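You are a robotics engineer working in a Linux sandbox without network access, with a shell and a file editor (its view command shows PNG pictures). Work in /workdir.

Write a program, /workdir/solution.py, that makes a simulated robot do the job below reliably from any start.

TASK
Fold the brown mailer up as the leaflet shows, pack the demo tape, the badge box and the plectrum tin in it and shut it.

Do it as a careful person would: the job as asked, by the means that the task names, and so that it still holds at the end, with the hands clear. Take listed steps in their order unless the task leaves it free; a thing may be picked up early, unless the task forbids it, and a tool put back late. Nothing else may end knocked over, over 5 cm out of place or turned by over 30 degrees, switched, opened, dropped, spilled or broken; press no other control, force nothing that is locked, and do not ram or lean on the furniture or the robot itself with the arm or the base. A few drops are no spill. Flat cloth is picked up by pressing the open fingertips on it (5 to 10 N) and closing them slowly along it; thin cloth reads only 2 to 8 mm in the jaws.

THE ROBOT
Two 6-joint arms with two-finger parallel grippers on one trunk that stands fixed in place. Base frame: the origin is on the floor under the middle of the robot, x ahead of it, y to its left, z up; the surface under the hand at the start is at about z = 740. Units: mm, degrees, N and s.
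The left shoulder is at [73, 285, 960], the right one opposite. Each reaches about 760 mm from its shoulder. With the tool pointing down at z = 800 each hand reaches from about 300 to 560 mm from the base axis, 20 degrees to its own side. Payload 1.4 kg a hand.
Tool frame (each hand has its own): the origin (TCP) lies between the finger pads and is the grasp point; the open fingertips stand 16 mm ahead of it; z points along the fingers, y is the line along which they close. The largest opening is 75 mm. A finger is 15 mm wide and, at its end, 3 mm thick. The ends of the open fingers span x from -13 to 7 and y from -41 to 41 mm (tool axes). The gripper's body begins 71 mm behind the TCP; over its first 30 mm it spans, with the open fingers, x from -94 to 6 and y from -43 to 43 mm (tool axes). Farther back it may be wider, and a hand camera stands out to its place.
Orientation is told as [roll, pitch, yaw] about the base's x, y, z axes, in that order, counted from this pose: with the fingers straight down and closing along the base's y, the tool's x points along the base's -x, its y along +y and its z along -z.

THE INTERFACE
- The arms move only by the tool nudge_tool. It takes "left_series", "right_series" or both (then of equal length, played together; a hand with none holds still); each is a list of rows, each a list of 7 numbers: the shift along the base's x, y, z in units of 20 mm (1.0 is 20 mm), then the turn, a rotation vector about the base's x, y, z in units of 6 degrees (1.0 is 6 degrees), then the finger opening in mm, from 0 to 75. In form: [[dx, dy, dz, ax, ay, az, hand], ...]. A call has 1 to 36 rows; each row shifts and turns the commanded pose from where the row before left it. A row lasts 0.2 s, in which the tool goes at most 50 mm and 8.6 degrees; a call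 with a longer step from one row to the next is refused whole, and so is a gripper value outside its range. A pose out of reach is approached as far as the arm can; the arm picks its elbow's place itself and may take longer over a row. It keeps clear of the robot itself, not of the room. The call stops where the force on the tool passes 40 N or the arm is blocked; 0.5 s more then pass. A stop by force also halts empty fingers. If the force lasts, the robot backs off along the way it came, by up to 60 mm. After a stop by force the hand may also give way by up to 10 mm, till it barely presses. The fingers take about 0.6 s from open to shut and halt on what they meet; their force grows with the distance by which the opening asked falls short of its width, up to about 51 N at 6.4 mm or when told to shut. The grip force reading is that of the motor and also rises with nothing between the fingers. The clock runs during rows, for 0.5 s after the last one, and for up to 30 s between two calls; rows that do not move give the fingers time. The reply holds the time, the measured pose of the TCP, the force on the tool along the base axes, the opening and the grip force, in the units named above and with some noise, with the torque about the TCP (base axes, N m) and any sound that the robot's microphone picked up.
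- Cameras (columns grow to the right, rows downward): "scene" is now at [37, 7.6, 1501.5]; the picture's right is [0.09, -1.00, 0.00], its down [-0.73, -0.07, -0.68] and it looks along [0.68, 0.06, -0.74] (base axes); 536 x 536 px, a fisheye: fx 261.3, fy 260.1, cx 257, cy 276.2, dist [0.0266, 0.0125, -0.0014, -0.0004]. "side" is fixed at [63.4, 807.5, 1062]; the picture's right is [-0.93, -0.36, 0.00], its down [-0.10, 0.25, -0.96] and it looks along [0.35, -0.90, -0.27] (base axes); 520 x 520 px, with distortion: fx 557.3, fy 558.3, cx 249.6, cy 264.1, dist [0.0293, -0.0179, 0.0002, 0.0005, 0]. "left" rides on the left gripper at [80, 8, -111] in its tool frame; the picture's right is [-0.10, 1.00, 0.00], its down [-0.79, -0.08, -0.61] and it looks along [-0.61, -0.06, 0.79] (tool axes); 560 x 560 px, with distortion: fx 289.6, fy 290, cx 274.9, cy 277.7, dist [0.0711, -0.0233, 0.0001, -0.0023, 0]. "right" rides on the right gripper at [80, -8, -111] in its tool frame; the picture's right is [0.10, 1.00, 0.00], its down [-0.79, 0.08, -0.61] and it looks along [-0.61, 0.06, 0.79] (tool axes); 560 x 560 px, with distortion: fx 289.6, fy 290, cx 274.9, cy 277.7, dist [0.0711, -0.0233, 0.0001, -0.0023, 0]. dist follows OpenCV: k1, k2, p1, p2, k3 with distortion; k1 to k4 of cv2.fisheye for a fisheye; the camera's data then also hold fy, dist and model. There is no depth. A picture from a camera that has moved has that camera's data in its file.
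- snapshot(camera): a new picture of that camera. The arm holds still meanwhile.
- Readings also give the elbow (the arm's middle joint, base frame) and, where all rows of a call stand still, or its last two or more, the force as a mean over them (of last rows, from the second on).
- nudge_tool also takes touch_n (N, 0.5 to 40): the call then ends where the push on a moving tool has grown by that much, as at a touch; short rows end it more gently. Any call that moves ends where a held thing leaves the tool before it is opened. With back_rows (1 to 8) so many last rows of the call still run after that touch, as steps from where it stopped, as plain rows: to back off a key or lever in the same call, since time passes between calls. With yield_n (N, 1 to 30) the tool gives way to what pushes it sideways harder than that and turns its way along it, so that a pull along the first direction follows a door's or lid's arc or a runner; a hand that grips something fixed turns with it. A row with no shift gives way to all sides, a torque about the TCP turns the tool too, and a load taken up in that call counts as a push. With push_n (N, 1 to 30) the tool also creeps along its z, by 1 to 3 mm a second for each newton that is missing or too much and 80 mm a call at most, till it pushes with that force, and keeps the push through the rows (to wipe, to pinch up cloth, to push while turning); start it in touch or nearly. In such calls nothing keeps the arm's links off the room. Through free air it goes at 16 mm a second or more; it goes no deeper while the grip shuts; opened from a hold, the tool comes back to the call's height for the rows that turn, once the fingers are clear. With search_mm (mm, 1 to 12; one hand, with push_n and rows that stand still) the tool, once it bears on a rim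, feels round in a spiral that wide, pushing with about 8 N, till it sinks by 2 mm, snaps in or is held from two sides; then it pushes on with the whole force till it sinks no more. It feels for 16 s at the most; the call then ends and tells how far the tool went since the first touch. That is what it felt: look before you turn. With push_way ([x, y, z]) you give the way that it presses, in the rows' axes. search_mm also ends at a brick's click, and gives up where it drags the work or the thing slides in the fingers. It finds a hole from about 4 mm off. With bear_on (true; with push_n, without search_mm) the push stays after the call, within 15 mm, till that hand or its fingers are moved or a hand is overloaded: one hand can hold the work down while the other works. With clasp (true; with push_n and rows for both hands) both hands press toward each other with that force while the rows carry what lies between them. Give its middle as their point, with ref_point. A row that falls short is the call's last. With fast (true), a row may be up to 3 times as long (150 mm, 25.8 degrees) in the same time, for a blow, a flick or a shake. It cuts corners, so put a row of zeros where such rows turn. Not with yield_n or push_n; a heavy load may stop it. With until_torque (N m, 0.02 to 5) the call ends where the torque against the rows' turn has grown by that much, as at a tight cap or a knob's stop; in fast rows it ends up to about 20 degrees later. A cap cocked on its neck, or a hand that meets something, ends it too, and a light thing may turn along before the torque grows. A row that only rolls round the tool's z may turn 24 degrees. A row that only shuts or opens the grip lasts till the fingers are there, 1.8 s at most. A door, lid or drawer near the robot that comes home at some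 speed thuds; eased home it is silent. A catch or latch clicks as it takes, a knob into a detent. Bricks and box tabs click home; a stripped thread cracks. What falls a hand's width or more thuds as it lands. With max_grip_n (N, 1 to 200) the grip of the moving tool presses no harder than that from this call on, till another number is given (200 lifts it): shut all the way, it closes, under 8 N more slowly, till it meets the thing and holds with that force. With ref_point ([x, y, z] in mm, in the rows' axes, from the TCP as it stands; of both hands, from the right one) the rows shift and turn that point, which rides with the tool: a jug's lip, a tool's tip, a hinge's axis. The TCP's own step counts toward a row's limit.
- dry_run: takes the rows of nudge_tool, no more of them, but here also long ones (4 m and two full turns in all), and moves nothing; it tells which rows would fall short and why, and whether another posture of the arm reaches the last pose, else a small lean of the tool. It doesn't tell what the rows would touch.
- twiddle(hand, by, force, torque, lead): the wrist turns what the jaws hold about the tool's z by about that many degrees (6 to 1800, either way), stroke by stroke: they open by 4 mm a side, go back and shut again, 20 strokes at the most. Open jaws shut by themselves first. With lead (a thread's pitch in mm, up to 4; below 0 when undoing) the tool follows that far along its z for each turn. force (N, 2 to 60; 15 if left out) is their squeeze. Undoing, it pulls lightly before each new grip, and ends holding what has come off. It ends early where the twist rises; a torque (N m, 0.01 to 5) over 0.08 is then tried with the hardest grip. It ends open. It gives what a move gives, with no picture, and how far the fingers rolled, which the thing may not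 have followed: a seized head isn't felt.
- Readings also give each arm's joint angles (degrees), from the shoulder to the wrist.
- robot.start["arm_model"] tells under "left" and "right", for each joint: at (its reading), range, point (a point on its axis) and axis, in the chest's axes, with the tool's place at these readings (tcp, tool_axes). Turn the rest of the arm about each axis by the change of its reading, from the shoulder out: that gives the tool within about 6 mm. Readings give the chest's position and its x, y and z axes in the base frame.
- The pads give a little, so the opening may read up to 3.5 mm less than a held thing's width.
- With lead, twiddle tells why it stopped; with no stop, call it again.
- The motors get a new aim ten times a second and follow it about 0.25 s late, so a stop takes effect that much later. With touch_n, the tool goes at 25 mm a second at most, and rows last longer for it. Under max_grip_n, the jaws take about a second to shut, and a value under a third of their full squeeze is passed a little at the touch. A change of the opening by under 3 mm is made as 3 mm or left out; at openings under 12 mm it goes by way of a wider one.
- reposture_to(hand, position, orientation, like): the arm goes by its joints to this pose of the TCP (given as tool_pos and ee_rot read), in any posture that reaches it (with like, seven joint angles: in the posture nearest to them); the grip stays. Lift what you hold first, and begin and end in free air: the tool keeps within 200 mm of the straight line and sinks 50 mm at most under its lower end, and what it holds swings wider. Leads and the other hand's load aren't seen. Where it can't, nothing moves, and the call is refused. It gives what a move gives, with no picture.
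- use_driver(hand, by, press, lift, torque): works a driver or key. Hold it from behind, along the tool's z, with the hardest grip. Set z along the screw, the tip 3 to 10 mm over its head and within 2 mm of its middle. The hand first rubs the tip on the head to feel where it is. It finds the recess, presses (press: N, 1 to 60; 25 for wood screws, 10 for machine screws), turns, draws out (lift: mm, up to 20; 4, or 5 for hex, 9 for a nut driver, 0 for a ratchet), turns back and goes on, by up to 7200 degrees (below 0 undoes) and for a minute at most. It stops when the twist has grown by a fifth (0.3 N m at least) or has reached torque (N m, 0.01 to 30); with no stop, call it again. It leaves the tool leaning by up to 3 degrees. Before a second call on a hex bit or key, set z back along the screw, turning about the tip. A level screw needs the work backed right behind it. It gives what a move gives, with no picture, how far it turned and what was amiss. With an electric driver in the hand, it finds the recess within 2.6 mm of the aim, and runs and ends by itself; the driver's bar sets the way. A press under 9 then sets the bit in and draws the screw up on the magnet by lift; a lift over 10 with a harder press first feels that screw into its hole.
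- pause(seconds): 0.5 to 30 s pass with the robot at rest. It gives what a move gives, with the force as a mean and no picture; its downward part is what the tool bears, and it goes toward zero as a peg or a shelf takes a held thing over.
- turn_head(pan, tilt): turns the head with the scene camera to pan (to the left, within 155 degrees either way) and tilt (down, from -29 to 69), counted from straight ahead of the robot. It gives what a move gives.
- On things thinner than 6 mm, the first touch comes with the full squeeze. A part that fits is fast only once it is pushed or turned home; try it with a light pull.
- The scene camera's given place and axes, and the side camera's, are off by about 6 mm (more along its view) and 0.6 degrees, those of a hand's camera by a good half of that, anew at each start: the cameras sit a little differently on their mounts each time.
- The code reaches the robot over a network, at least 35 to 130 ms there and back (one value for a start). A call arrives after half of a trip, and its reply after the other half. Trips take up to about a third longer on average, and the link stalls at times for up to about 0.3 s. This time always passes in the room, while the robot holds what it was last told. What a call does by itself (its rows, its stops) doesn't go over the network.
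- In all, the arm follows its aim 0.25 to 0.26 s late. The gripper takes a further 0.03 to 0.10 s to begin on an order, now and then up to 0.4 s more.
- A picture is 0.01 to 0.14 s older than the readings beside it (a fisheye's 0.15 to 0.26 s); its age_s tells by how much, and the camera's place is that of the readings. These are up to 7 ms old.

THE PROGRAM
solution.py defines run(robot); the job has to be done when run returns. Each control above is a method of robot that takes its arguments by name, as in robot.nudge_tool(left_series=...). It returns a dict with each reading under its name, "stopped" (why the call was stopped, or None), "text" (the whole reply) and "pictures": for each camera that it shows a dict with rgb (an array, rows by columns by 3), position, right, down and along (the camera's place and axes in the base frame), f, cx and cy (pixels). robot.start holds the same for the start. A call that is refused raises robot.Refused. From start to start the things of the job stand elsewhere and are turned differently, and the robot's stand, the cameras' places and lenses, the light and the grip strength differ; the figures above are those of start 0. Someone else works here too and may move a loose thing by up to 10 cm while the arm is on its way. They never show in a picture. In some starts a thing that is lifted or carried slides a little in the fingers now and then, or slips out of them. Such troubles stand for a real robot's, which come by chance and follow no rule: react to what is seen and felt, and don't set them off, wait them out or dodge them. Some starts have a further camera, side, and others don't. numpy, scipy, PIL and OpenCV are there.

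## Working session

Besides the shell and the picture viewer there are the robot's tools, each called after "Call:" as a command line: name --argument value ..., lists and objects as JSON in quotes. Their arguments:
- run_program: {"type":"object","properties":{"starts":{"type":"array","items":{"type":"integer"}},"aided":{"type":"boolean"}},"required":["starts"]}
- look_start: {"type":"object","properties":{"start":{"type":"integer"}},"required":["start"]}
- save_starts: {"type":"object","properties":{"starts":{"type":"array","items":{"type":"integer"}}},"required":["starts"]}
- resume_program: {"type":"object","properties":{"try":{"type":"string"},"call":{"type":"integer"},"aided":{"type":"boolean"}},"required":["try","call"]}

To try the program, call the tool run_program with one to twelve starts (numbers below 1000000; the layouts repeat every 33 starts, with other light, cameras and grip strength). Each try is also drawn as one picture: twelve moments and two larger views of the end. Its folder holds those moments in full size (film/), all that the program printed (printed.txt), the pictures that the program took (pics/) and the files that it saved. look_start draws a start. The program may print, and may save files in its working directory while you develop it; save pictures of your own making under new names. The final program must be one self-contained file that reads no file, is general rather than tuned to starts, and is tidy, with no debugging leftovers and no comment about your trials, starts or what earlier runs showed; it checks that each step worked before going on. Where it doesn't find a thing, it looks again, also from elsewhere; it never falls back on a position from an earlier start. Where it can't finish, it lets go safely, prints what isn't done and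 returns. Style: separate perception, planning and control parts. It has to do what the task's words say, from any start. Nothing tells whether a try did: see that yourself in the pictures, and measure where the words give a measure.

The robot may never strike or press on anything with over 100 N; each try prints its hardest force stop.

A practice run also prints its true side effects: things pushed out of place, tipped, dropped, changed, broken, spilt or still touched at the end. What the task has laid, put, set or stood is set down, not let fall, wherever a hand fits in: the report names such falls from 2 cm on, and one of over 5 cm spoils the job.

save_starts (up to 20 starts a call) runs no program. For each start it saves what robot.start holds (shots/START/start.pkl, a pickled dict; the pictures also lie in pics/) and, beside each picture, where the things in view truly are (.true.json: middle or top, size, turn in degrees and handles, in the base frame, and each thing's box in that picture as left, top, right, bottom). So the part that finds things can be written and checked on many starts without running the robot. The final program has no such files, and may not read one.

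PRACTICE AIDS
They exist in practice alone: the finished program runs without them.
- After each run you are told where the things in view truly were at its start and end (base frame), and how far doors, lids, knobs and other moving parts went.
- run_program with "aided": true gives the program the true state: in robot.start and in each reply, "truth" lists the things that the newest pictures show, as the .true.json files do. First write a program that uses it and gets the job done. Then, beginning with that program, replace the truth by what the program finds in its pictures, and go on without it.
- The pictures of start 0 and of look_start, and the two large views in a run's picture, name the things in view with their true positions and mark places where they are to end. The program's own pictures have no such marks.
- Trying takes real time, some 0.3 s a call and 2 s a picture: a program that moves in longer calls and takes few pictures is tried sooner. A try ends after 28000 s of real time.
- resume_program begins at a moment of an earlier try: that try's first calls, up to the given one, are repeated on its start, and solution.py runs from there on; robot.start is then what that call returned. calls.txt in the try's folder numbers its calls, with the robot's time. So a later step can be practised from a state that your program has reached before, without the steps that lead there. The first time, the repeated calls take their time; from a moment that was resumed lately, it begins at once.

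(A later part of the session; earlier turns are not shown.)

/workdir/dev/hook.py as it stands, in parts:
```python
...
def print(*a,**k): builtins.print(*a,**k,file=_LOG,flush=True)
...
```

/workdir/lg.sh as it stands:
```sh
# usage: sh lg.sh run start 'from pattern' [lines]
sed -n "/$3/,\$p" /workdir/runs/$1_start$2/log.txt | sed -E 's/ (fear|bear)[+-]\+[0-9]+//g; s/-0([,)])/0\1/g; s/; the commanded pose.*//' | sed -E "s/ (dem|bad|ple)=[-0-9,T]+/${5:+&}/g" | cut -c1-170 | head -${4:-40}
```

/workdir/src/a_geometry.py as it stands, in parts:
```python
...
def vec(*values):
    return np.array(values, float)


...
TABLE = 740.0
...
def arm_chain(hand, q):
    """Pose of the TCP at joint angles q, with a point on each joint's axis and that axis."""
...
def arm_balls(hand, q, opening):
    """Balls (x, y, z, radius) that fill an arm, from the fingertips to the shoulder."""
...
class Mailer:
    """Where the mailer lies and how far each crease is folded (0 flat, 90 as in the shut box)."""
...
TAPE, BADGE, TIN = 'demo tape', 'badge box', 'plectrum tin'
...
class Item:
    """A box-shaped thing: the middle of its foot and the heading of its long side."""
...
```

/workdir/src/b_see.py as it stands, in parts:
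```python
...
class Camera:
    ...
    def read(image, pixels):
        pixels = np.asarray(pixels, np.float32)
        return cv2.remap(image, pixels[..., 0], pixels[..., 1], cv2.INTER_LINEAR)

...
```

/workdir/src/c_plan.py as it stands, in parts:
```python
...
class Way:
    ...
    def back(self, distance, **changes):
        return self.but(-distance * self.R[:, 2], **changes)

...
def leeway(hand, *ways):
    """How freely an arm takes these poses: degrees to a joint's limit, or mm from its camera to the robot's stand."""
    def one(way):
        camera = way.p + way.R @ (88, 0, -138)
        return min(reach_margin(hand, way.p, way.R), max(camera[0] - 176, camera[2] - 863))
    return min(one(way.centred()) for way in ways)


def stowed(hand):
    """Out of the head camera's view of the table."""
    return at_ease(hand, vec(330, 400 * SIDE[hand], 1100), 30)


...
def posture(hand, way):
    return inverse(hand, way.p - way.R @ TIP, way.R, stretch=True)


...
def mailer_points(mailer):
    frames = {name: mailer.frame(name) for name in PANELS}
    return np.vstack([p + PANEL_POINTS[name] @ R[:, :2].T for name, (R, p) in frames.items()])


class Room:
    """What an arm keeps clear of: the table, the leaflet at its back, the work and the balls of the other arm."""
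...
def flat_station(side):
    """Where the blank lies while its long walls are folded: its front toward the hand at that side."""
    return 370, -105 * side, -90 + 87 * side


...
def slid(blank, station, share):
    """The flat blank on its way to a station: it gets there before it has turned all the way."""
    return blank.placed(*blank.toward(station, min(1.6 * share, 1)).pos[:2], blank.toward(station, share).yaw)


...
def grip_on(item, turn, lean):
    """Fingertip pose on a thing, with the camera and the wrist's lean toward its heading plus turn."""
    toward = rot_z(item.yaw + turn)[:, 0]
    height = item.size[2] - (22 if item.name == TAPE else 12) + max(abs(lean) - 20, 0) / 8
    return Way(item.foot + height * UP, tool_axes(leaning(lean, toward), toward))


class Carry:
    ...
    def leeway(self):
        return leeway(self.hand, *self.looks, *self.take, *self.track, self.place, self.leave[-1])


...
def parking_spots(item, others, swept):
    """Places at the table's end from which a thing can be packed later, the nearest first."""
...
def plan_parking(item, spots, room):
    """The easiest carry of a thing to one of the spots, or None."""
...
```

```bash
cd /workdir && for s in 0 1 5 11; do echo "-- $s"; sh lg.sh 079 $s '== .* fold the left wing' 60 | grep -E "fold |SURVEY|approach l|push" | head -22 | cut -c1-130; done; grep -n "^PANELS" -B30 -A40 src/a_geometry.py | sed -n 1,90p
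```

```text
-- 0
== 317 fold the left wing sim 620 real 948
323 approach l(-97,143,100) F(0,2,-1) e(1,0,0) r(0,0,0) w0.0  
324 push l(-97,64,132) F(-1,4,-1) e(0,-6,-3) r(-2,0,0) w0.0 lid=-2 top+=91 wing-=11 
331 SURVEY 796/874=0.91 0.2s d (2,0,0) lid-1 fear+-12 top++6  
337 approach l(-129,89,119) F(-1,3,-1) e(-3,2,-3) r(0,0,0) w61.8 wing-=2 
338 fold l(-74,38,142) F(-1,-1,1) e(5,3,4) r(1,0,0) w61.8 lid=19 top+=91 wing-=12 
339 fold l(-56,54,141) F(-1,1,1) e(4,7,4) r(3,0,-1) w41.8 lid=10 wing-=14 
340 fold l(-52,70,133) F(-1,-2,-1) e(0,10,1) r(3,0,0) w21.0 lid=3 wing-=12 
341 fold l(-54,77,128) F(0,-2,0) e(-1,8,0) r(2,1,1) w9.8 lid=2 
348 SURVEY 818/883=0.93 0.3s d (2,0,0) lid+0 fear+-12 top-+6 wing-+1  
354 approach l(-128,65,130) F(0,2,0) e(0,0,0) r(0,0,0) w62.5  
355 fold l(-74,7,127) F(-1,-1,0) e(6,-4,3) r(0,-1,-1) w62.5 front=90 lid=-2 wing-=99 
356 fold l(-66,32,131) F(-4,-1,-1) e(-4,11,3) r(2,1,1) w41.8 lid=-8 inner+=90 wing-=112 @=424,1,-91 T1 
357 fold l(-66,52,133) F(-5,-2,1) e(-11,18,5) r(3,1,2) w21.5 lid=-7 wing-=132 @=425,0,-91 T1 
358 fold l(-67,53,135) F(-3,-2,1) e(-9,12,6) r(2,1,2) w9.2 lid=1 wing-=160 @=427,-1,-92 T1 
365 SURVEY 799/884=0.90 0.2s d (2,-1,0) lid-2 fear+-12 top++7 top-+6 wing-+2  
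== 365 fold the right wing sim 723 real 1138
366 approach l(-86,-11,56) F(-1,-1,0) e(0,-1,0) r(-1,0,0) w45.5  
372 fold r(76,13,127) F(1,-2,1) e(-4,-4,-1) r(0,1,1) w61.8 lid=-2 wing+=98 
373 fold r(62,33,129) F(2,-2,0) e(-1,4,-2) r(2,0,0) w42.2 lid=-7 wing+=120 @=425,1,-90 T1 
374 fold r(58,50,131) F(2,-2,0) e(3,9,0) r(2,0,-1) w21.5 lid=-4 wing+=151 @=426,1,-89 T1 
375 fold r(58,56,130) F(0,-2,1) e(2,5,0) r(1,0,0) w10.0 lid=-1 wing+=170 @=426,2,-89 
-- 1
== 343 fold the left wing sim 677 real 1006
349 approach l(-97,139,98) F(-1,3,0) e(2,-2,-2) r(0,0,0) w0.0  
350 push l(-98,62,131) F(-2,4,0) e(1,-6,-4) r(-2,0,0) w0.0 lid=-3 wing-=10 
357 SURVEY 786/868=0.91 0.2s d (0,1,1) lid-0 top++7  
363 approach l(-97,139,99) F(-1,2,0) e(3,0,-1) r(0,0,0) w0.0  
364 push l(-99,48,130) F(-2,2,-1) e(0,-6,-5) r(-2,0,0) w0.0 wing-=12 
371 SURVEY 787/881=0.89 0.2s d (0,0,1) lid-1 top++8  
377 approach l(-127,76,124) F(-1,3,0) e(0,0,-2) r(0,0,0) w62.4  
378 fold l(-74,28,139) F(-1,1,1) e(6,6,5) r(2,0,-1) w62.1 lid=26 wing-=23 @=419,-2,-90 
379 fold l(-56,43,140) F(-1,1,1) e(5,8,6) r(3,-1,-1) w42.1 lid=15 
380 fold l(-52,60,135) F(0,-1,1) e(1,11,3) r(4,0,0) w21.1 lid=6 
381 fold l(-54,65,129) F(0,-1,0) e(-1,7,-1) r(2,0,0) w10.1  
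388 SURVEY 844/881=0.96 0.4s d (-1,0,1) lid-0 top++8 wing-+0  
394 approach l(-125,60,130) F(-1,3,0) e(3,1,-1) r(0,0,0) w62.4 inner+=92 
395 fold l(-72,1,123) F(-1,-1,0) e(7,-5,2) r(0,-1,-1) w62.4 lid=1 wing-=101 @=419,-2,-90 
396 fold l(-68,26,127) F(-4,-1,1) e(-5,11,2) r(2,1,1) w41.6 lid=-4 wing-=111 @=421,-4,-91 T1 
397 fold l(-68,44,131) F(-5,-2,0) e(-12,17,4) r(3,1,2) w21.4 lid=-3 wing-=132 @=422,-4,-92 T1 
399 fold l(-70,45,131) F(-3,0,0) e(-10,11,3) r(1,1,2) w9.4 lid=4 wing-=157 @=424,-7,-93  <stopped in row 4 (left hand): the held t
406 SURVEY 819/870=0.94 0.2s d (0,0,0) lid-1 top++8 wing-+3  
== 406 fold the right wing sim 813 real 1258
407 approach l(-88,-18,59) F(0,-1,1) e(0,-5,3) r(-1,-1,1) w45.2  
414 SURVEY 827/864=0.96 0.2s d (-1,1,0) lid-2 top++8 wing+-1  
-- 5
== 379 fold the left wing sim 698 real 1011
385 approach l(-98,138,97) F(-2,2,0) e(-1,-4,-3) r(-1,0,0) w0.0 
386 push l(-99,62,129) F(-1,4,0) e(-1,-8,-6) r(-2,0,0) w0.0 lid=-2 wing-=10 
393 SURVEY 780/868=0.90 0.2s d (0,1,0) lid-0 top-+6  
399 approach l(-134,84,119) F(-3,3,0) e(-6,0,-3) r(0,0,1) w61.6 inner+=90 wing-=3 @=422,6,-90 
400 fold l(-74,33,141) F(0,2,0) e(7,3,3) r(2,-1,-1) w61.6 lid=22 wing-=15 @=423,6,-90 
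401 fold l(-58,48,137) F(0,0,0) e(4,5,1) r(3,-1,0) w42.3 lid=12 wing-=17 
402 fold l(-54,65,129) F(-1,-2,0) e(0,9,-3) r(3,1,0) w21.3 lid=6 wing-=15 
403 fold l(-57,70,126) F(0,-2,0) e(-2,4,-2) r(2,1,1) w10.4  
410 SURVEY 826/877=0.94 0.4s d (0,2,0) lid+1 top-+7 wing-+1  
416 approach l(-130,58,130) F(0,1,0) e(-1,-2,-1) r(0,0,0) w62.2 
417 fold l(-76,2,122) F(-2,-2,1) e(5,-7,1) r(0,-1,-1) w62.2 lid=3 inner-=91 wing-=97 @=422,6,-89 
418 fold l(-67,26,126) F(-4,-1,1) e(-5,8,1) r(2,0,1) w42.3 lid=-3 inner+=90 wing-=110 @=423,6,-90 T1 
419 fold l(-67,46,130) F(-4,-2,1) e(-11,16,3) r(3,1,2) w21.3 lid=-1 wing-=131 @=424,5,-90 T1 
421 fold l(-69,47,130) F(-2,-2,1) e(-9,10,2) r(1,1,2) w9.5 lid=6 inner+=91 wing-=156 @=427,1,-91  <stopped in row 4 (left hand): t
428 SURVEY 820/862=0.95 0.4s d (0,2,0) lid-2 top-+7 wing-+6  
== 428 fold the right wing sim 800 real 1207
429 approach l(-90,-12,56) F(-1,-2,0) e(0,-1,0) r(0,0,0) w44.5  
435 fold r(72,7,127) F(2,0,-1) e(-6,-4,2) r(-1,1,1) w61.9 lid=0 wing+=101 @=424,6,-91 
436 fold r(57,28,132) F(2,-3,1) e(-2,5,4) r(1,0,0) w42.0 lid=-3 wing+=126 @=424,6,-91 T1 
437 fold r(53,46,134) F(2,-3,1) e(2,9,5) r(2,0,-1) w19.9 lid=0 wing+=160 @=424,6,-91 
438 fold r(53,49,133) F(1,-2,0) e(1,3,4) r(0,0,0) w9.5 lid=4 wing+=172 @=424,6,-90 
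-- 11
== 393 fold the left wing sim 742 real 1115
399 approach l(-97,138,101) F(-1,3,-1) e(-1,-3,1) r(0,0,0) w0.0  
400 push l(-98,61,132) F(-1,3,-1) e(-1,-8,-2) r(-2,0,0) w0.0 lid=-2 wing-=10 
407 SURVEY 763/851=0.90 0.2s d (1,1,0) lid+0  
413 approach l(-134,85,120) F(-4,2,0) e(-8,0,-2) r(0,0,0) w61.8 wing-=3 
414 fold l(-75,32,144) F(-1,-1,0) e(4,0,6) r(1,0,-1) w61.8 lid=21 top+=90 wing-=14 @=420,2,-90 
415 fold l(-58,47,141) F(-1,0,0) e(3,3,4) r(3,0,-1) w41.6 lid=12 wing-=17 
416 fold l(-54,65,134) F(0,-1,1) e(-1,8,2) r(3,0,1) w20.8 lid=4 wing-=14 
417 fold l(-56,72,131) F(1,-2,0) e(-3,5,2) r(2,1,0) w9.5 lid=3 
424 SURVEY 784/854=0.92 0.4s d (1,0,0) lid+0 wing-+0  
430 approach l(-129,61,131) F(-1,2,0) e(-2,-2,0) r(0,0,0) w62.1  
431 fold l(-76,4,127) F(-1,-2,1) e(4,-5,4) r(0,-1,-1) w62.1 lid=-2 top-=89 wing-=101 
432 fold l(-63,26,131) F(-2,-1,-1) e(-1,5,4) r(2,0,1) w42.4 lid=-3 top+=90 wing-=126 
433 fold l(-58,43,134) F(-2,-2,1) e(-5,8,6) r(2,0,1) w21.3 front=90 lid=0 top+=89 wing-=158 
434 fold l(-56,44,134) F(0,-2,1) e(-3,1,5) r(0,0,0) w7.8 lid=7 wing-=172 @=421,0,-90 
441 SURVEY 793/876=0.91 0.4s d (1,1,-1) lid-1 wing-+4  
== 441 fold the right wing sim 848 real 1297
442 approach l(-90,-13,57) F(-1,-1,0) e(-2,-4,1) r(0,0,0) w44.8  
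448 fold r(76,13,130) F(2,-1,-1) e(-2,-2,4) r(-1,1,1) w61.8 wing+=95 inner-=90 @=421,-1,-90 T1 
449 fold r(62,31,133) F(2,0,0) e(2,4,3) r(1,0,0) w42.4 lid=-8 wing+=117 @=421,0,-90 T1 
450 fold r(60,50,136) F(2,-1,0) e(6,11,7) r(2,0,-1) w18.9 lid=-4 wing+=150 @=422,1,-89 T2 
451 fold r(60,52,135) F(0,-4,1) e(6,3,6) r(0,0,-1) w8.9 lid=1 wing+=170 @=423,1,-89 T1 
181-    The origin is the middle of the base, y points from the front wall to the lid, and the panels that
182-    come in pairs are keyed (name, side) with the side the sign of their x.
183-    """
184-    def mirrored(half):
185-        return half + [(-x, y) for x, y in half[::-1]]
186-
187-    panels = {
188-        'base': (None, None, 0, mirrored([(90.5, -56.5), (90.5, 56.5)])),
189-        'front': ('base', (0, -1), 56.5,
190-                  mirrored([(3.6, -120.7), (6.7, -122.8), (9.5, -129.5), (86.3, -129.5), (86.3, -56.5)])),
191-        'back': ('base', (0, 1), 56.5, mirrored([(86.3, 56.5), (86.3, 129.5)])),
192-        'lid': ('back', (0, 1), 129.5, mirrored([(80, 129.5), (80, 239)])),
193-        'flap': ('lid', (0, 1), 239, mirrored([(75, 239), (75, 282.5), (70, 297), (60, 303), (52, 304.2)])),
194-    }
195-    ear = [(87.5, 128), (114.3, 125.8), (139.5, 112), (139.5, 64.3), (135.8, 60.3), (87.5, 60.3)]
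196-    inner = [(170.5, 54), (242.5, 51), (242.5, 41), (244.5, 38.5), (244.5, 21), (242.5, 19)]
197-    wing = [(80, 133.8), (90, 135.5), (100, 139), (111, 146), (122.5, 155.8), (133.8, 168.8), (142.6, 180.5),
198-            (142.6, 212), (80, 232.5)]
199-    for s in BOX_SIDES:
200-        for name, parent, crease, outline in (
201-                ('front ear', 'front', 87.5, [(x, -y) for x, y in ear]),
202-                ('back ear', 'back', 87.5, ear),
203-                ('outer', 'base', 90.5, [(90.5, -58), (164, -58), (164, 58), (90.5, 58)]),
204-                ('top', ('outer', s), 164, [(164, -55), (170.5, -55), (170.5, 55), (164, 55)]),
205-                ('inner', ('top', s), 170.5, inner + [(x, -y) for x, y in inner[::-1]]),
206-                ('wing', 'lid', 80, wing)):
207-            panels[name, s] = (parent, (s, 0), crease, [(s * x, y) for x, y in outline])
208-    return panels
209-
210-
211:PANELS = mailer_panels()
212-
213-
214-def hangs_on(panel, crease):
215-    """Whether a panel moves when that crease is folded."""
216-    return panel is not None and (panel == crease or hangs_on(PANELS[panel][0], crease))
217-
218-
219-class Mailer:
220-    """Where the mailer lies and how far each crease is folded (0 flat, 90 as in the shut box)."""
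221-
222-    def __init__(self, x, y, yaw, angles=None):
223-        self.pos, self.yaw, self.R = vec(x, y, TABLE + CARD / 2), yaw, rot_z(yaw)
224-        self.angles = {**dict.fromkeys(PANELS, 0.0), **(angles or {})}
225-        self._frames = {}
226-
227-    def _changed(self, **fields):
228-        other = copy.copy(self)
229-        other.__dict__.update(fields, _frames={})
230-        return other
231-
232-    def bent(self, angles):
233-        return self._changed(angles={**self.angles, **angles})
234-
235-    def placed(self, x, y, yaw):
236-        return Mailer(x, y, yaw, self.angles)
237-
238-    def toward(self, place, share):
239-        """The mailer a share of the way to the place (x, y, yaw)."""
240-        x, y = self.pos[:2] + share * (vec(*place[:2]) - self.pos[:2])
241-        return self.placed(x, y, self.yaw + share * wrap(place[2] - self.yaw))
242-
243-    def tipped(self, panel, angle):
244-        """The mailer tipped up about the crease of a panel of the base."""
245-        _, way, crease, _ = PANELS[panel]
246-        pivot = self.at('base', *(crease * vec(*way)))
247-        T = rotation(angle * np.cross(UP, self.way('base', *way)))
248-        return self._changed(R=T @ self.R, pos=pivot + T @ (self.pos - pivot))
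249-
250-    def frame(self, panel):
251-        """Rotation and offset that take a panel from the flat blank to where it is."""
```

```bash
cd /workdir && grep -h "blocked" runs/07[0-9]_start*/log.txt runs/08*/log.txt | cut -c1-260 | tail -12; grep -h "blocked" runs/079_start8/calls.txt | cut -c1-700 | head -2; ls runs/079_start8
```

```text
333 push_home l(-61,56,79) F(-1,-0,2) e(27,43,62) r(13,-9,3) w0.0 bear-=88 outer-=64 @=387,-2,-95  <stopped in row 4 (left hand): the arm was blocked; the commanded pose is now the measured one>
Starting over: stopped in row 4 (left hand): the arm was blocked; the commanded pose is now the measured one.
409 hold l(-89,-18,59) F(-1,-1,6) e(0,-2,3) r(-0,-1,0) w8.8 @=424,-2,-90 dem=454,-3,779,-90 bad=408,-34,752,179 ple=409,25,752,0  <stopped in row 6 (left hand): the arm was blocked; the commanded pose is now the measured one>
Starting over: stopped in row 6 (left hand): the arm was blocked; the commanded pose is now the measured one.
417 hold l(-87,-17,59) F(1,1,0) e(-0,-4,3) r(-0,-1,0) w8.8 @=421,0,-90 dem=452,-2,778,-90 bad=406,-33,752,180 ple=407,26,752,0  <stopped in row 6 (left hand): the arm was blocked; the commanded pose is now the measured one>
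Starting over: stopped in row 6 (left hand): the arm was blocked; the commanded pose is now the measured one.
125 attempt r(-26,11,4) F(0,1,2) e(4,1,2) r(-1,-1,-0) w0.0 @=377,108,-174  <stopped in row 29 (right hand): the arm was blocked; the commanded pose is now the measured one>
Starting over: stopped in row 29 (right hand): the arm was blocked; the commanded pose is now the measured one.
131 attempt r(-30,9,4) F(-0,1,0) e(2,0,3) r(-1,-0,-0) w0.0 @=375,107,-174  <stopped in row 29 (right hand): the arm was blocked; the commanded pose is now the measured one>
Starting over: stopped in row 29 (right hand): the arm was blocked; the commanded pose is now the measured one.
110 slide l(-59,-84,2) F(0,1,2) e(7,5,1) r(1,-2,-1) w0.0 r(7,262,4) F(-0,0,-0) e(-6,6,3) r(1,2,-0) w0.0 @=404,124,-139  <stopped in row 4 (right hand): the arm was blocked (hand on something outside); the commanded pose is now the >
GIVING UP fold the front wall stopped in row 4 (right hand): the arm was blocked (hand on something outside); the commanded pose is now the measured one
calls.txt
film
film.png
log.txt
looks.pkl
pics
printed.txt
solution.py
steps.pkl
```

```bash
cd /workdir && sed -n 123,133p runs/079_start8/calls.txt | cut -c1-300; sed -n 407,428p runs/079_start1/calls.txt | cut -c1-300; sh lg.sh 079 1 '== .* fold the right wing' 24; sh lg.sh 079 8 '== .* fold the front' 34
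```

```text
123 199.2 s snapshot
124 199.3 s snapshot
125 206.4 s nudge_tool
126 209.2 s nudge_tool
127 213.2 s nudge_tool
128 213.4 s snapshot
129 213.5 s snapshot
130 213.6 s snapshot
131 220.9 s nudge_tool
132 223.8 s nudge_tool
133 227.8 s nudge_tool
407 819.5 s nudge_tool
408 820.9 s nudge_tool
409 823.1 s nudge_tool
410 826.0 s nudge_tool
411 831.2 s nudge_tool
412 831.3 s snapshot
413 831.4 s snapshot
414 831.5 s snapshot
415 838.0 s nudge_tool
416 839.4 s nudge_tool
417 841.7 s nudge_tool
418 844.7 s nudge_tool
419 850.0 s nudge_tool
420 850.1 s snapshot
421 850.2 s snapshot
422 850.3 s snapshot
423 856.8 s nudge_tool
424 858.2 s nudge_tool
425 860.0 s nudge_tool
426 860.1 s snapshot
427 860.2 s snapshot
428 864.2 s nudge_tool
== 406 fold the right wing sim 813 real 1258
407 approach l(-88,-18,59) F(0,-1,1) e(0,-5,3) r(-1,-1,1) w45.2  
408 take l(-88,-18,59) F(0,0,0) e(0,-5,3) r(-1,-1,0) w8.8 @=425,-8,-92 
409 hold l(-89,-18,59) F(-1,-1,6) e(0,-2,3) r(0,-1,0) w8.8 @=424,-2,-90  <stopped in row 6 (left hand): the arm was blocked
Starting over: stopped in row 6 (left hand): the arm was blocked
410 back_out l(-90,-69,92) F(1,1,-1) e(-1,-5,-4) r(-1,0,0) w33.8 top-=89 @=423,-2,-90 
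411 pose_both l(-245,-49,230) F(0,-2,-1) e(-4,-1,-9) r(1,1,-1) w33.8 r(239,-48,237) F(0,2,0) e(0,0,-1) r(0,0,0) w44.9  
414 SURVEY 827/864=0.96 0.2s d (-1,1,0) lid-2 top++8 wing+-1  
415 approach l(-87,-17,59) F(0,0,2) e(1,-4,3) r(-1,-1,0) w44.9  
416 take l(-88,-17,59) F(0,0,-1) e(2,-4,3) r(-1,-1,0) w8.8 top-=90 @=423,-4,-90 
417 hold l(-87,-17,59) F(1,1,0) e(0,-4,3) r(0,-1,0) w8.8 @=421,0,-90  <stopped in row 6 (left hand): the arm was blocked
Starting over: stopped in row 6 (left hand): the arm was blocked
418 back_out l(-87,-68,94) F(1,1,-1) e(0,-4,-2) r(-1,0,-1) w33.8 lid=2 top-=89 
419 pose_both l(-243,-46,230) F(1,-1,0) e(-3,0,-8) r(1,0,-1) w33.8 r(240,-46,238) F(0,0,0) e(0,0,-1) r(0,0,0) w44.9  
422 SURVEY 835/869=0.96 0.2s d (0,1,1) lid-1 top++8 wing+-1  
423 approach l(-86,-18,59) F(-1,-1,1) e(2,-4,3) r(-1,-1,0) w44.9  
424 take l(-87,-19,59) F(0,1,1) e(3,-5,3) r(-1,-1,0) w8.8 inner-=91 wing-=90 @=422,-2,-90 
425 hold l(-90,-21,55) F(-1,0,15) e(-1,-7,-1) r(-2,0,0) w8.8  
427 GLANCE 447/471=0.95 0.1s d (-2,0,0) top++8  
428 approach r(126,66,129) F(1,2,0) e(0,1,0) r(0,0,0) w61.8 lid=3 wing+=0 @=421,-2,-90 
429 fold r(73,8,129) F(1,0,0) e(-6,-2,4) r(0,1,1) w61.8 lid=1 wing+=99 wing-=91 
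430 fold r(58,28,131) F(1,-1,0) e(-2,6,3) r(2,0,0) w42.2 lid=-4 wing+=124 top-=90 
431 fold r(52,46,134) F(2,0,1) e(1,10,5) r(2,0,-1) w21.2 lid=-1 wing+=157 
432 fold r(52,47,133) F(1,-1,1) e(0,2,4) r(0,0,0) w9.5 lid=6 wing+=168 @=422,-2,-90 
== 116 fold the front wall sim 181 real 256
117 approach l(-159,-79,-1) F(0,1,4) e(-1,-3,0) r(0,0,0) w0.0 r(97,247,1) F(2,-4,6) e(3,-4,2) r(-1,0,0) w0.0  
118 close_in l(-154,-76,-2) F(-2,-2,4) e(-14,-18,0) r(-4,3,0) w0.0 r(94,246,2) F(1,3,3) e(21,10,3) r(1,-2,-3) w0.0  
119 slide l(-146,-57,0) F(2,-3,2) e(-3,-10,1) r(-2,0,0) w0.0 r(88,235,1) F(-2,1,3) e(-3,5,2) r(1,0,0) w0.0 @=376,106,-173 
120 leave l(-153,-63,87) F(1,0,-1) e(0,-2,-2) r(-1,0,0) w0.0 r(101,241,86) F(1,1,-1) e(-1,1,-3) r(0,0,0) w0.0 @=377,106,-174 
124 SURVEY 655/699=0.94 0.1s d (1,0,0)  
125 attempt r(-26,11,4) F(0,1,2) e(4,1,2) r(-1,-1,0) w0.0 @=377,108,-174  <stopped in row 29 (right hand): the arm was blocked
Starting over: stopped in row 29 (right hand): the arm was blocked
126 back_out r(-12,53,37) F(0,-1,0) e(7,5,-12) r(2,-1,0) w0.0 @=376,107,-174 
127 pose_both l(-23,-132,238) F(1,1,0) e(1,0,-1) r(0,0,0) w0.0 r(31,347,227) F(2,-2,-1) e(5,2,-11) r(2,-1,0) w0.0  
130 SURVEY 650/701=0.93 0.4s d (0,0,0) front+0  
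131 attempt r(-30,9,4) F(0,1,0) e(2,0,3) r(-1,0,0) w0.0 @=375,107,-174  <stopped in row 29 (right hand): the arm was blocked
Starting over: stopped in row 29 (right hand): the arm was blocked
132 back_out r(-14,52,36) F(-2,0,-1) e(7,4,-12) r(2,-1,0) w0.0 @=374,107,-174 
133 pose_both l(-25,-132,238) F(2,1,0) e(1,0,-1) r(0,0,0) w0.0 r(30,346,226) F(2,-1,0) e(6,1,-12) r(2,-1,0) w0.0  
136 SURVEY 645/699=0.92 0.4s d (1,-1,0) front+0  
137 attempt r(-21,16,-6) F(0,0,20) e(9,8,-7) r(1,-2,0) w0.0  
140 GLANCE 327/424=0.77 0.1s d (-3,-3,0)  
141 approach l(31,-105,84) F(-2,0,1) e(-3,-2,-1) r(0,0,0) w75.0  
142 catch l(34,-126,-1) F(1,-7,3) e(0,0,1) r(0,0,0) w75.0  
143 lift l(26,-84,43) F(-1,1,-1) e(-8,31,5) r(7,1,-1) w75.0 front=9 @=374,106,-174 
144 start_over l(34,-126,48) F(-1,1,-1) e(0,3,0) r(1,0,0) w75.0  
145 catch l(36,-124,-1) F(1,-8,2) e(2,3,1) r(0,-1,0) w75.0  
146 lift l(34,-107,38) F(0,-5,-1) e(2,10,0) r(2,-1,0) w75.0 front=43 @=374,106,-173 
147 start_over l(34,-143,12) F(0,1,-1) e(2,0,1) r(1,-1,0) w75.0 front=18 
148 fold l(33,-118,4) F(-1,-1,0) e(1,-1,0) r(0,0,0) w0.0 
149 fold l(33,-59,53) F(0,-4,-1) e(1,0,-2) r(0,0,0) w0.0 front=90 
150 fold l(33,-17,36) F(1,-5,6) e(0,-5,2) r(-1,0,0) w0.0 front=138 fear+=-6 fear-=-6 
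151 fold l(33,-10,22) F(0,-8,15) e(0,-4,-3) r(-1,-1,0) w0.0 front=154 fear+=-52 fear-=-52 
153 leave l(29,-93,94) F(0,0,-2) e(-3,0,1) r(0,0,0) w0.0 front=91 fear+=-39 fear-=-39 
154 lift_off r(-29,12,106) F(0,1,-1) e(1,3,-3) r(0,0,0) w0.0  
155 pose_both l(-30,-133,239) F(2,1,0) e(-2,-1,0) r(0,0,0) w0.0 r(31,349,240) F(2,-1,0) e(1,5,1) r(0,0,0) w0.0  
158 SURVEY 718/765=0.94 0.2s d (1,0,0) front+1 fear+-1 fear--0  
== 158 fold the back wall sim 273 real 384
```

```bash
cd /workdir && cat tools/lib.py | head -40; cat tools/fake.py | head -70; grep -n "would meet" -r runs/*/log.txt | cut -c1-220 | head -20
```

```text
import glob,pickle,json,time,sys
for f_ in sorted(glob.glob('/workdir/src/[a-e]_*.py')): exec(compile(open(f_).read(),f_,'exec'))
np.set_printoptions(precision=2,suppress=True,linewidth=200)
def loadpic(f):
    d=json.load(open(f[:-4]+'.json')); d['rgb']=cv2.imread(f)[:,:,::-1].copy(); return d
def save(f,im): cv2.imwrite(f,np.ascontiguousarray(np.clip(im,0,255).astype(np.uint8)[:,:,::-1]))
def overlay(cam,m,S=1,label=''):
    im=cv2.resize(np.clip(cam.rgb*(200/np.percentile(cam.bright,95)),0,255).astype(np.uint8),None,fx=S,fy=S); o,l,w=RIM.outline(m,cam)
    if len(o):
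        px=cam.project(RIM.carried(m,o,l)); f,g=card_edges(cam,px,w,3); g&=abs(((f-px)*w).sum(1))<1.2
        for p,k in zip(px,g): cv2.circle(im,tuple(np.int32((p+.5)*S)),1,(0,255,0) if k else (255,0,255),-1)
    cv2.putText(im,str(label),(4,16),0,.55,(255,255,0),1); return im
def grid(ims,cols,size=440,f='/workdir/tmp/m.png'):
    ims=[cv2.resize(i,(size,size),interpolation=cv2.INTER_AREA) for i in ims]; ims+=[0*ims[0]]*(-len(ims)%cols)
    save(f,np.vstack([np.hstack(ims[k:k+cols]) for k in range(0,len(ims),cols)]))
def pose_of(r,h): return vec(*r[h+'_tool_pos']), Rotation.from_euler('xyz',r[h+'_ee_rot'],degrees=True).as_matrix()@TOOL_DOWN
exec(open('/workdir/tools/lib.py').read())
import inspect,collections
def truth_of(k):
    T={}
    for f in glob.glob(f'/workdir/shots/{k}/pics/*.true.json'):
        j=json.load(open(f)); T.update({t['name']:t for t in (j if isinstance(j,list) else j['things'])})
    return T
def where():
    return '/'.join('%s:%d'%(f.function,f.lineno) for f in inspect.stack(0)[::-1] if f.filename.endswith('e_job.py') and f.function not in ('achieve','play','visit','routed','run','<lambda>','<dictcomp>','achieve_fold','prepared_attempt'))
NOTES=collections.OrderedDict()
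def note(kind,v):
    k=(kind,where().split('/',1)[0].split(':')[0],where().split('/')[-1]); NOTES[k]=min(NOTES.get(k,1e9),v)
class Fake:
    class Refused(Exception): pass
    def __init__(s,k):
        s.start=pickle.load(open(f'/workdir/shots/{k}/start.pkl','rb')); s.pose={h:pose_of(s.start,h) for h in SIDE}; s.w=dict.fromkeys(SIDE,75); s.t=0; s.n=0
    def reply(s):
        r=dict(stopped=None,text='click'); s.n+=1
        for h,(p,R) in s.pose.items():
            r[h+'_tool_pos']=p; r[h+'_ee_rot']=Rotation.from_matrix(R@TOOL_DOWN.T).as_euler('xyz',degrees=True); r[h+'_width']=s.w[h] if s.w[h]>0 else 50
        return r
    def nudge_tool(s,**k):
        for h in SIDE:
            rows=k.get(h+'_series',[]); assert len(rows)<=36
            for r in rows:
                r=np.array(r); assert np.linalg.norm(r[:3])<=2.5 and np.linalg.norm(r[3:6])*6<=8.6
                p,R=s.pose[h]; s.pose[h]=p,R=p+20*r[:3],rotation(6*r[3:6])@R; s.w[h]=r[6]
                m=leeway(h,Way(p+R@TIP,R))
                if m<2: note('leeway '+h,m)
        g=(cdist(*(B[:,:3] for B in [arm_balls(h,inverse(h,*s.pose[h],True),s.w[h]) for h in SIDE]))-arm_balls('left',np.zeros(6),0)[:,3][None]-arm_balls('left',np.zeros(6),0)[:,3][:,None]).min()
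        if g<10: note('arms',g)
        s.t+=.6+.2*max(len(k.get(h+'_series',[])) for h in SIDE); return s.reply()
    def pause(s,seconds): s.t+=seconds; return s.reply()
    def turn_head(s,**k): return s.reply()
_route=Room.route
def route(self,hand,start,end):
    path=_route(self,hand,start,end); r=self.risk(hand,[start,*path],max(start.opening,end.opening or 0))
    if r>5: note('risk '+hand,-r)
    return path
Room.route=route
def fake_run(k,verbose=False,jitter=0,upto=99):
    global find_item,seen_in_box
    T=truth_of(k); robot=Fake(k); job=Job(robot); t=T['brown mailer']; job.mailer=Mailer(*t['centre'][:2],t['yaw']); rng=np.random.default_rng(k)
    for n in SIZES:
        if n not in T: print(k,'no truth for',n); T[n]=dict(centre=(400,-500+100*(n==TIN)) if n!=TAPE else (400,400),yaw=-50)
    job.items={n:Item(n,vec(*T[n]['centre'][:2],TABLE),T[n]['yaw']) for n in SIZES}
    def survey(ranges=None):
        job.pose_both(watching); m=(job.outcomes or [job.mailer])[0]
        if job.outcomes: m=m.placed(*(m.pos[:2]+jitter*rng.uniform(-10,10,2)),m.yaw+jitter*rng.uniform(-3,3))
        job.mailer=m; job.outcomes=[]
    job.survey=survey; job.glance=lambda *a:None; job.body.view=lambda n:None
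    find_item=lambda cam,name,near=None:job.items[name]; seen_in_box=lambda *a:True
    job.pose_both(stowed); t0=time.time()
    for name,step in job.steps()[1:upto]:
        try: step()
        except Trouble as e: print(k,'GAVE UP',name,e); break
        if verbose: print(name,round(robot.t),robot.n,round(time.time()-t0,1))
    return job,robot
if __name__=='__main__':
    for k in map(int,sys.argv[2:]):
        job,robot=fake_run(k,len(sys.argv)==3,0,int(sys.argv[1])); print('start',k,round(robot.t),*[f'\n   {a} {v:.0f}' for a,v in NOTES.items()]); NOTES.clear()
runs/007_start31/log.txt:30:16 r [273.9 -87.4 783. ] F [-0.4, 0.3, 1.6] w 0.0 err [-32.8  -0.9  19.9] [ 0.5 -0.2  0. ]  ["hed as far as the arm can: row 6 (row 6: the arm would meet the robot's body; short by 4.0 mm and 
runs/008_start31/log.txt:55:26 r [332.7 -78.5 769.1] F [-1.3, -0.1, 0.3] w 75.0 err [-20.3   0.1   5.4] [-0.1 -1.8  0. ]  ['oached as far as the arm can: row 2 (row 2: the arm would meet the other arm; short by 4.0 mm an
runs/008_start31/log.txt:70:33 r [283.4 -79.8 788.4] F [-0.1, 0.8, 0.5] w 75.0 err [-25.9   1.4  -1.8] [ 0.8 -0.8  0.1]  ["ed as far as the arm can: row 7 (row 7: the arm would meet the robot's body; short by 10.0 mm and
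runs/013_start31/log.txt:38:34 r [426.8 -34.1 884.8] F [-3.  -4.4  3.4] e [  2.6 -21.8  18.6] ([435, -21, 741], -87, 0)  ['oached as far as the arm can: row 3 (row 3: the arm would meet the other arm; short by 4.0 mm and
runs/013_start31/log.txt:50:44 r [426.3 -33.9 884.9] F [-2.  -4.3  2. ] e [  4.  -49.3  47.2] ([435, -21, 741], -87, 0)  ['ached as far as the arm can: row 1 (row 1: the arm would meet the other arm; short by 10.0 mm and
runs/023_start31/log.txt:28:79 l [-498.  -131.   197.6] F [-1.5  1.   0.5] e [-0.6  0.9 -2.4] rfe=-1 fw=82 lfe=-1 ([438,-23,741],-79,0)  ["s the arm can: row 14 (row 14: the arm would meet the robot's body; short by 4.0 
runs/030_start31/log.txt:29:59 l(-32,111,214) F(-3,3,-1) e(-1,32,-7) r(-6,-0,-0) w74.7 [373 -109 -4] lid=13 flap?=0 bear+=1  ['ched as far as the arm can: row 11 (row 11: the arm would meet the other arm; short by 7.0 mm
runs/030_start31/log.txt:31:62 l(-94,242,91) F(-1,1,2) e(6,49,77) r(11,4,-7) w49.9 [373 -109 -4] bear+?=1  ["ed as far as the arm can: row 6 (row 6: the arm would meet the robot's body; short by 17.0 mm and 3.0 degrees)"
runs/030_start31/log.txt:32:63 l(-96,242,91) F(-0,1,1) e(4,48,77) r(10,5,-7) w0.0 [373 -109 -4]   ["ed as far as the arm can: row 1 (row 1: the arm would meet the robot's body; short by 45.0 mm and 6.0 degrees)"]
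runs/030_start31/log.txt:34:65 r(-35,1,-3) F(1,0,20) e(20,256,-212) r(-2,-8,10) w0.0 [373 -109 -4]   ['ached as far as the arm can: row 1 (row 1: the arm would meet the other arm; short by 25.0 mm and 4.0 degrees)']
runs/030_start31/log.txt:35:66 l(-118,34,133) F(-0,2,-0) e(-18,-10,-4) r(-20,4,-1) w0.0 [373 -109 -4]   ['ached as far as the arm can: row 1 (row 1: the arm would meet the other arm; short by 17.0 mm and 7.0 degrees)']
runs/030_start31/log.txt:36:67 l(-118,33,133) F(-2,1,-0) e(-18,11,1) r(-23,4,-1) w0.0 [373 -109 -4]   ['ached as far as the arm can: row 1 (row 1: the arm would meet the other arm; short by 12.0 mm and 7.0 degrees)']
runs/030_start31/log.txt:37:68 l(-118,33,133) F(-0,1,-0) e(-18,22,12) r(-18,4,-1) w0.0 [373 -109 -4]   ['ached as far as the arm can: row 1 (row 1: the arm would meet the other arm; short by 10.0 mm and 5.0 degrees)']
runs/030_start31/log.txt:38:69 l(-118,33,133) F(-1,2,-0) e(-18,23,19) r(-13,4,-2) w0.0 [373 -109 -4]   ['ached as far as the arm can: row 1 (row 1: the arm would meet the other arm; short by 18.0 mm and 6.0 degrees)']
runs/030_start31/log.txt:39:70 l(-118,33,133) F(-1,1,0) e(-18,25,25) r(-11,4,-2) w0.0 [373 -109 -4]   ['ached as far as the arm can: row 1 (row 1: the arm would meet the other arm; short by 28.0 mm and 7.0 degrees)']
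runs/030_start31/log.txt:41:72 l(-118,33,133) F(-0,2,0) e(-18,-59,4) r(10,3,-2) w0.0 [373 -109 -4]   ['ached as far as the arm can: row 1 (row 1: the arm would meet the other arm; short by 29.0 mm and 8.0 degrees)']
runs/035_start31/log.txt:8:63 l(-111,70,108) F(-2,1,10) e(-8,4,-4) r(1,1,-1) w2.2 [408 -102 -10] back=116 lid=-69 wing-=-2  ["ed as far as the arm can: row 2 (row 2: the arm would meet the robot's body; short by 19.0 mm 
runs/036_start31/log.txt:8:leanL -10 750 left hand would fall short: row 2 (row 2: the arm would meet the robot's body; short by 89.0 mm and 0.0 degrees; no clear posture reaches the last pose from here; it does with the
runs/036_start31/log.txt:11:leanL 150 750 left hand would fall short: row 2 (row 2: the arm would meet the robot's body; short by 88.0 mm and 0.0 degrees; no clear posture reaches the last pose from here; it does with th
runs/036_start31/log.txt:12:leanL 150 800 left hand would fall short: row 2 (row 2: the arm would meet the robot's body; short by 22.0 mm and 0.0 degrees; no clear posture reaches the last pose from here; it does with th
```

View /workdir/runs/079_start10/film.png

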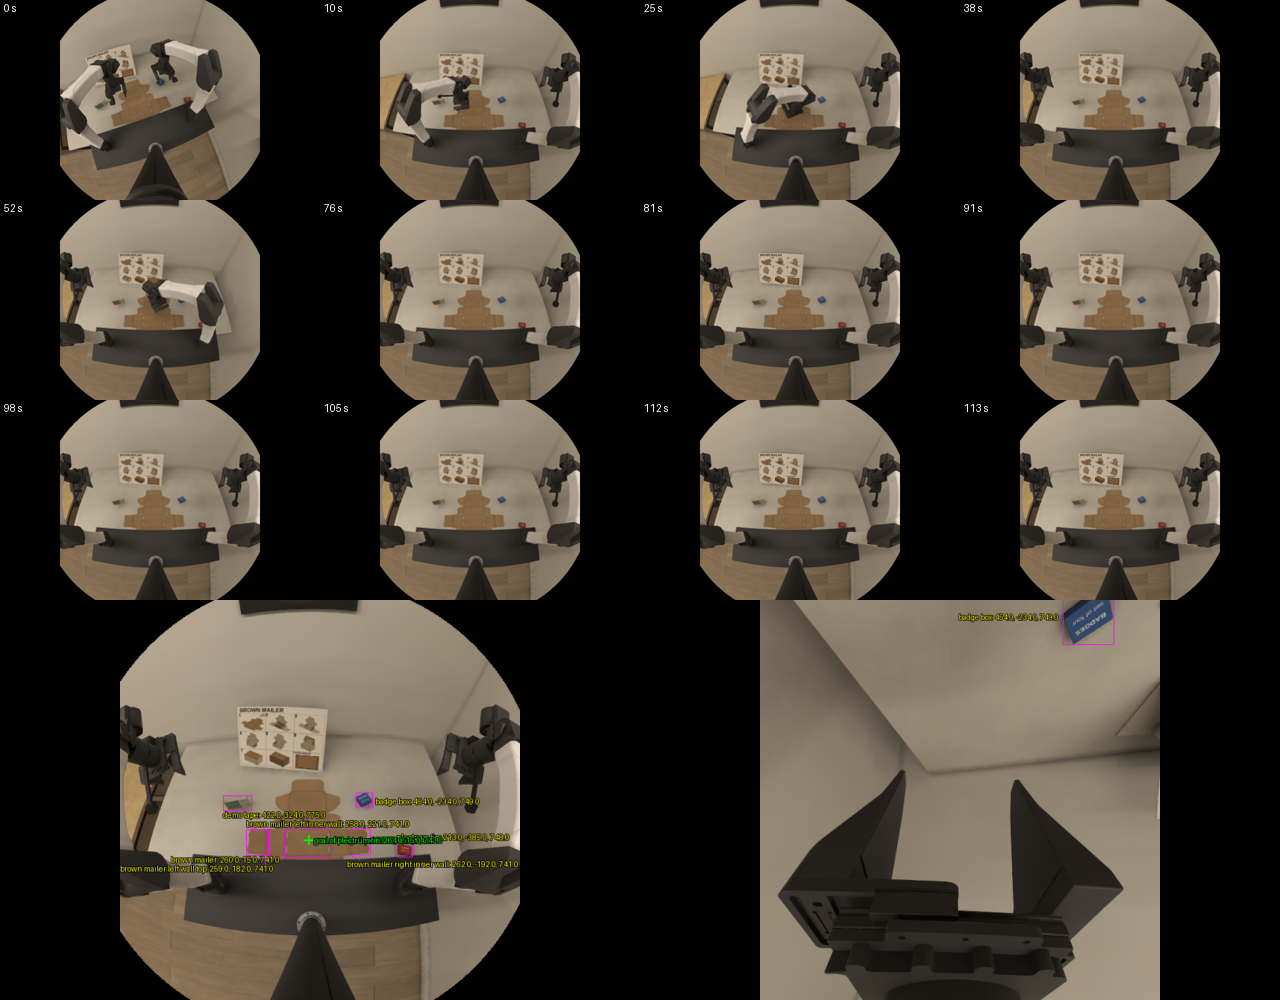

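```bash
cd /workdir && cat > tmp/t10.py <<'E'
exec(open('/workdir/tools/lib.py').read())
m=Mailer(260,15,-89); it=Item(TIN,vec(212,-387,TABLE),74)
others=[Item(BADGE,vec(454,-234,TABLE),-63),Item(TAPE,vec(422,324,TABLE),-79)]
path=[slid(m,flat_station(1),s) for s in np.linspace(0,1,9)]; swept=np.vstack([mailer_points(b) for b in path])
room=Room([m],others,arm_balls('left',posture('left',stowed('left')),75))
p=plan_parking(it,parking_spots(it,others,swept),room)
print(p.turn,p.lean,p.leeway(),p.goal.foot,p.goal.yaw)
for w in (*p.looks,p.grip):
    q=posture('right',w); B=arm_balls('right',q,75); print(w.p,q); print(np.c_[B,B[:,0]-B[:,3],B[:,2]-B[:,3]][(B[:,0]-B[:,3]<185)&(B[:,2]-B[:,3]<1000)].round())
    P,R,pts,ax=arm_chain('right',q); print('chain',pts.round())
for turn,lean in itertools.product((0,90,180,270),(0,15,-15,30,-28,45)):
    g=grip_on(it,turn,lean); 
    if leeway('right',g)>3: print(turn,lean,round(leeway('right',g)),round(leeway('right',g.back(85,opening=75))),posture('right',g.back(85)).round(),(g.p+g.R@(88,0,-138)).round())
E
python3 tmp/t10.py; sed -n 60,125p src/a_geometry.py
```

```text
0 0 20.88383171448507 [ 335. -470.  740.] 180
[ 212. -387.  830.] [-42.75  -9.4  145.29  44.11  90.    63.25]
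[[ 174. -376.  836.    7.  167.  829.]
 [ 170. -383.  852.   13.  157.  839.]
 [ 164. -392.  872.   21.  143.  851.]
 [ 163. -385.  894.   20.  143.  874.]
 [ 155. -423.  894.   20.  135.  874.]
 [ 149. -452.  902.   14.  135.  888.]
 [ 184. -395.  918.   24.  160.  894.]
 [ 168. -449.  918.   24.  144.  894.]
 [ 200. -429.  956.   36.  164.  920.]
 [ 200. -429.  996.   36.  164.  960.]
 [ 200. -429. 1026.   38.  162.  988.]
 [  68. -308. 1012.   48.   20.  964.]
 [  75. -314.  960.   48.   27.  912.]]
chain [[  60. -300.  960.]
 [  75. -314.  960.]
 [  43. -284. 1220.]
 [ 200. -429. 1086.]
 [ 200. -429. 1012.]
 [ 200. -429. 1012.]]
[ 212. -387.  787.] [-42.75  -1.21 150.71  30.5   90.    63.25]
[[ 174. -376.  793.    7.  167.  786.]
 [ 170. -383.  809.   13.  157.  796.]
 [ 164. -392.  829.   21.  143.  808.]
 [ 163. -385.  851.   20.  143.  831.]
 [ 155. -423.  851.   20.  135.  831.]
 [ 149. -452.  859.   14.  135.  845.]
 [ 184. -395.  875.   24.  160.  851.]
 [ 168. -449.  875.   24.  144.  851.]
 [ 200. -429.  913.   36.  164.  877.]
 [ 200. -429.  953.   36.  164.  917.]
 [ 200. -429.  983.   38.  162.  945.]
 [ 200. -429. 1043.   48.  152.  995.]
 [  74. -313. 1013.   48.   26.  965.]
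 [  75. -314.  960.   48.   27.  912.]]
chain [[  60. -300.  960.]
 [  75. -314.  960.]
 [  71. -310. 1224.]
 [ 200. -429. 1043.]
 [ 200. -429.  969.]
 [ 200. -429.  969.]]
[ 212. -387.  745.] [-42.75   9.82 154.12  16.06  90.    63.25]
[[ 174. -376.  751.    7.  167.  744.]
 [ 170. -383.  767.   13.  157.  754.]
 [ 164. -392.  787.   21.  143.  766.]
 [ 163. -385.  809.   20.  143.  789.]
 [ 155. -423.  809.   20.  135.  789.]
 [ 149. -452.  817.   14.  135.  803.]
 [ 184. -395.  833.   24.  160.  809.]
 [ 168. -449.  833.   24.  144.  809.]
 [ 200. -429.  871.   36.  164.  835.]
 [ 200. -429.  911.   36.  164.  875.]
 [ 200. -429.  941.   38.  162.  903.]
 [ 200. -429. 1001.   48.  152.  953.]
 [ 181. -412. 1045.   48.  133.  997.]
 [  81. -320. 1012.   48.   33.  964.]
 [  75. -314.  960.   48.   27.  912.]]
chain [[  60. -300.  960.]
 [  75. -314.  960.]
 [ 108. -344. 1220.]
 [ 200. -429. 1001.]
 [ 200. -429.  927.]
 [ 200. -429.  927.]]
0 0 21 30 [-43.  -9. 145.  44.  90.  63.] [ 236. -302.  883.]
0 15 17 26 [-21. -15. 149.  45. 105.  85.] [ 245. -271.  856.]
0 -15 29 38 [-58.   6. 137.  48.  79.  47.] [ 226. -340.  901.]
0 30 17 8 [  2.  -7. 147.  50. 118. 110.] [ 252. -247.  822.]
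0 -28 37 34 [-66.  21. 127.  54.  73.  36.] [ 216. -375.  909.]
0 45 3 -16 [ 18.  11. 140.  58. 126. 134.] [ 256. -233.  783.]
90 0 20 35 [-27.  -3. 140.  43.  90. -11.] [ 127. -363.  883.]
90 -15 38 33 [-24.  18. 122.  55.  92.  -8.] [ 165. -373.  901.]
90 -28 40 21 [-23.  34. 106.  67.  93.  -6.] [ 200. -383.  909.]
180 0 16 26 [-15. -15. 149.  45.  90. -89.] [ 188. -472.  883.]
180 -15 18 27 [  6.  -6. 148.  43. 104. -67.] [ 198. -434.  901.]
180 -28 23 33 [ 20.  10. 142.  45. 112. -51.] [ 208. -399.  909.]
    return rotation((0, angle, 0))


def rot_z(angle):
    return rotation((0, 0, angle))


ZERO = vec(0, 0, 0)
UP = vec(0, 0, 1)
TABLE = 740.0

SIDE = {'left': 1, 'right': -1}
OTHER = {'left': 'right', 'right': 'left'}
TOOL_DOWN = np.diag([-1.0, 1.0, -1.0])
TIP = vec(0, 0, 16)
WRIST_TO_TCP = vec(44, 0, 166.3)
JOINT_RANGE = np.array([[-148, 173], [-88, 118], [14, 175], [-88, 88], [2, 178], [-118, 118]], float)


def shoulder(hand):
    return vec(60, 300 * SIDE[hand], 960)


def arm_chain(hand, q):
    """Pose of the TCP at joint angles q, with a point on each joint's axis and that axis."""
    s = SIDE[hand]
    R = rot_z(-s * q[0])
    points, axes = [shoulder(hand)], [-s * UP]
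    for link, angle in zip(((20, 0, 0), (0, 0, 264), (-60, 0, 245)), q[1:4]):
        points.append(points[-1] + R @ link)
        axes.append(R[:, 1])
        R = R @ rot_y(angle)
    wrist = points[-1] + 74 * R[:, 2]
    axes.append(-s * R[:, 0])
    R = R @ rot_x(-s * q[4])
    axes.append(R[:, 1])
    R = R @ rot_y(q[5]) @ rot_x(90 * s)
    return wrist + R @ WRIST_TO_TCP, R, np.array(points + [wrist, wrist]), np.array(axes)


def forward(hand, q):
    return arm_chain(hand, q)[:2]


def inverse(hand, p, R, stretch=False):
    """Joint angles that put the TCP at a pose. Out of reach: None, or with stretch the straight arm's."""
    s = SIDE[hand]
    wrist = p - R @ WRIST_TO_TCP - shoulder(hand)
    swing = heading(wrist)
    local = rot_z(-swing) @ R
    z = local[:, 2]
    pitch = math.degrees(math.atan2(z[0], z[2])) % 360
    side_tilt = math.degrees(math.atan2(math.hypot(z[0], z[2]), -s * z[1]))
    rest = (rot_y(pitch) @ rot_x(-s * side_tilt)).T @ local @ rot_x(-90 * s)
    c, n = cos_sin(pitch)
    out, up = math.hypot(wrist[0], wrist[1]) - 20 - 74 * n, wrist[2] - 74 * c
    upper, fore = 264, math.hypot(60, 245)
    bend = (out ** 2 + up ** 2 - upper ** 2 - fore ** 2) / (2 * upper * fore)
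    if abs(bend) > 1 and not stretch:
        return None
    bend = math.acos(max(-1, min(bend, 1)))
    lift = math.degrees(math.atan2(out, up) - math.atan2(fore * math.sin(bend), upper + fore * math.cos(bend)))
    elbow = math.degrees(bend + math.atan2(60, 245))
    return vec(-s * swing, lift, elbow, pitch - lift - elbow, side_tilt, heading((rest[0, 0], rest[0, 2])))
```

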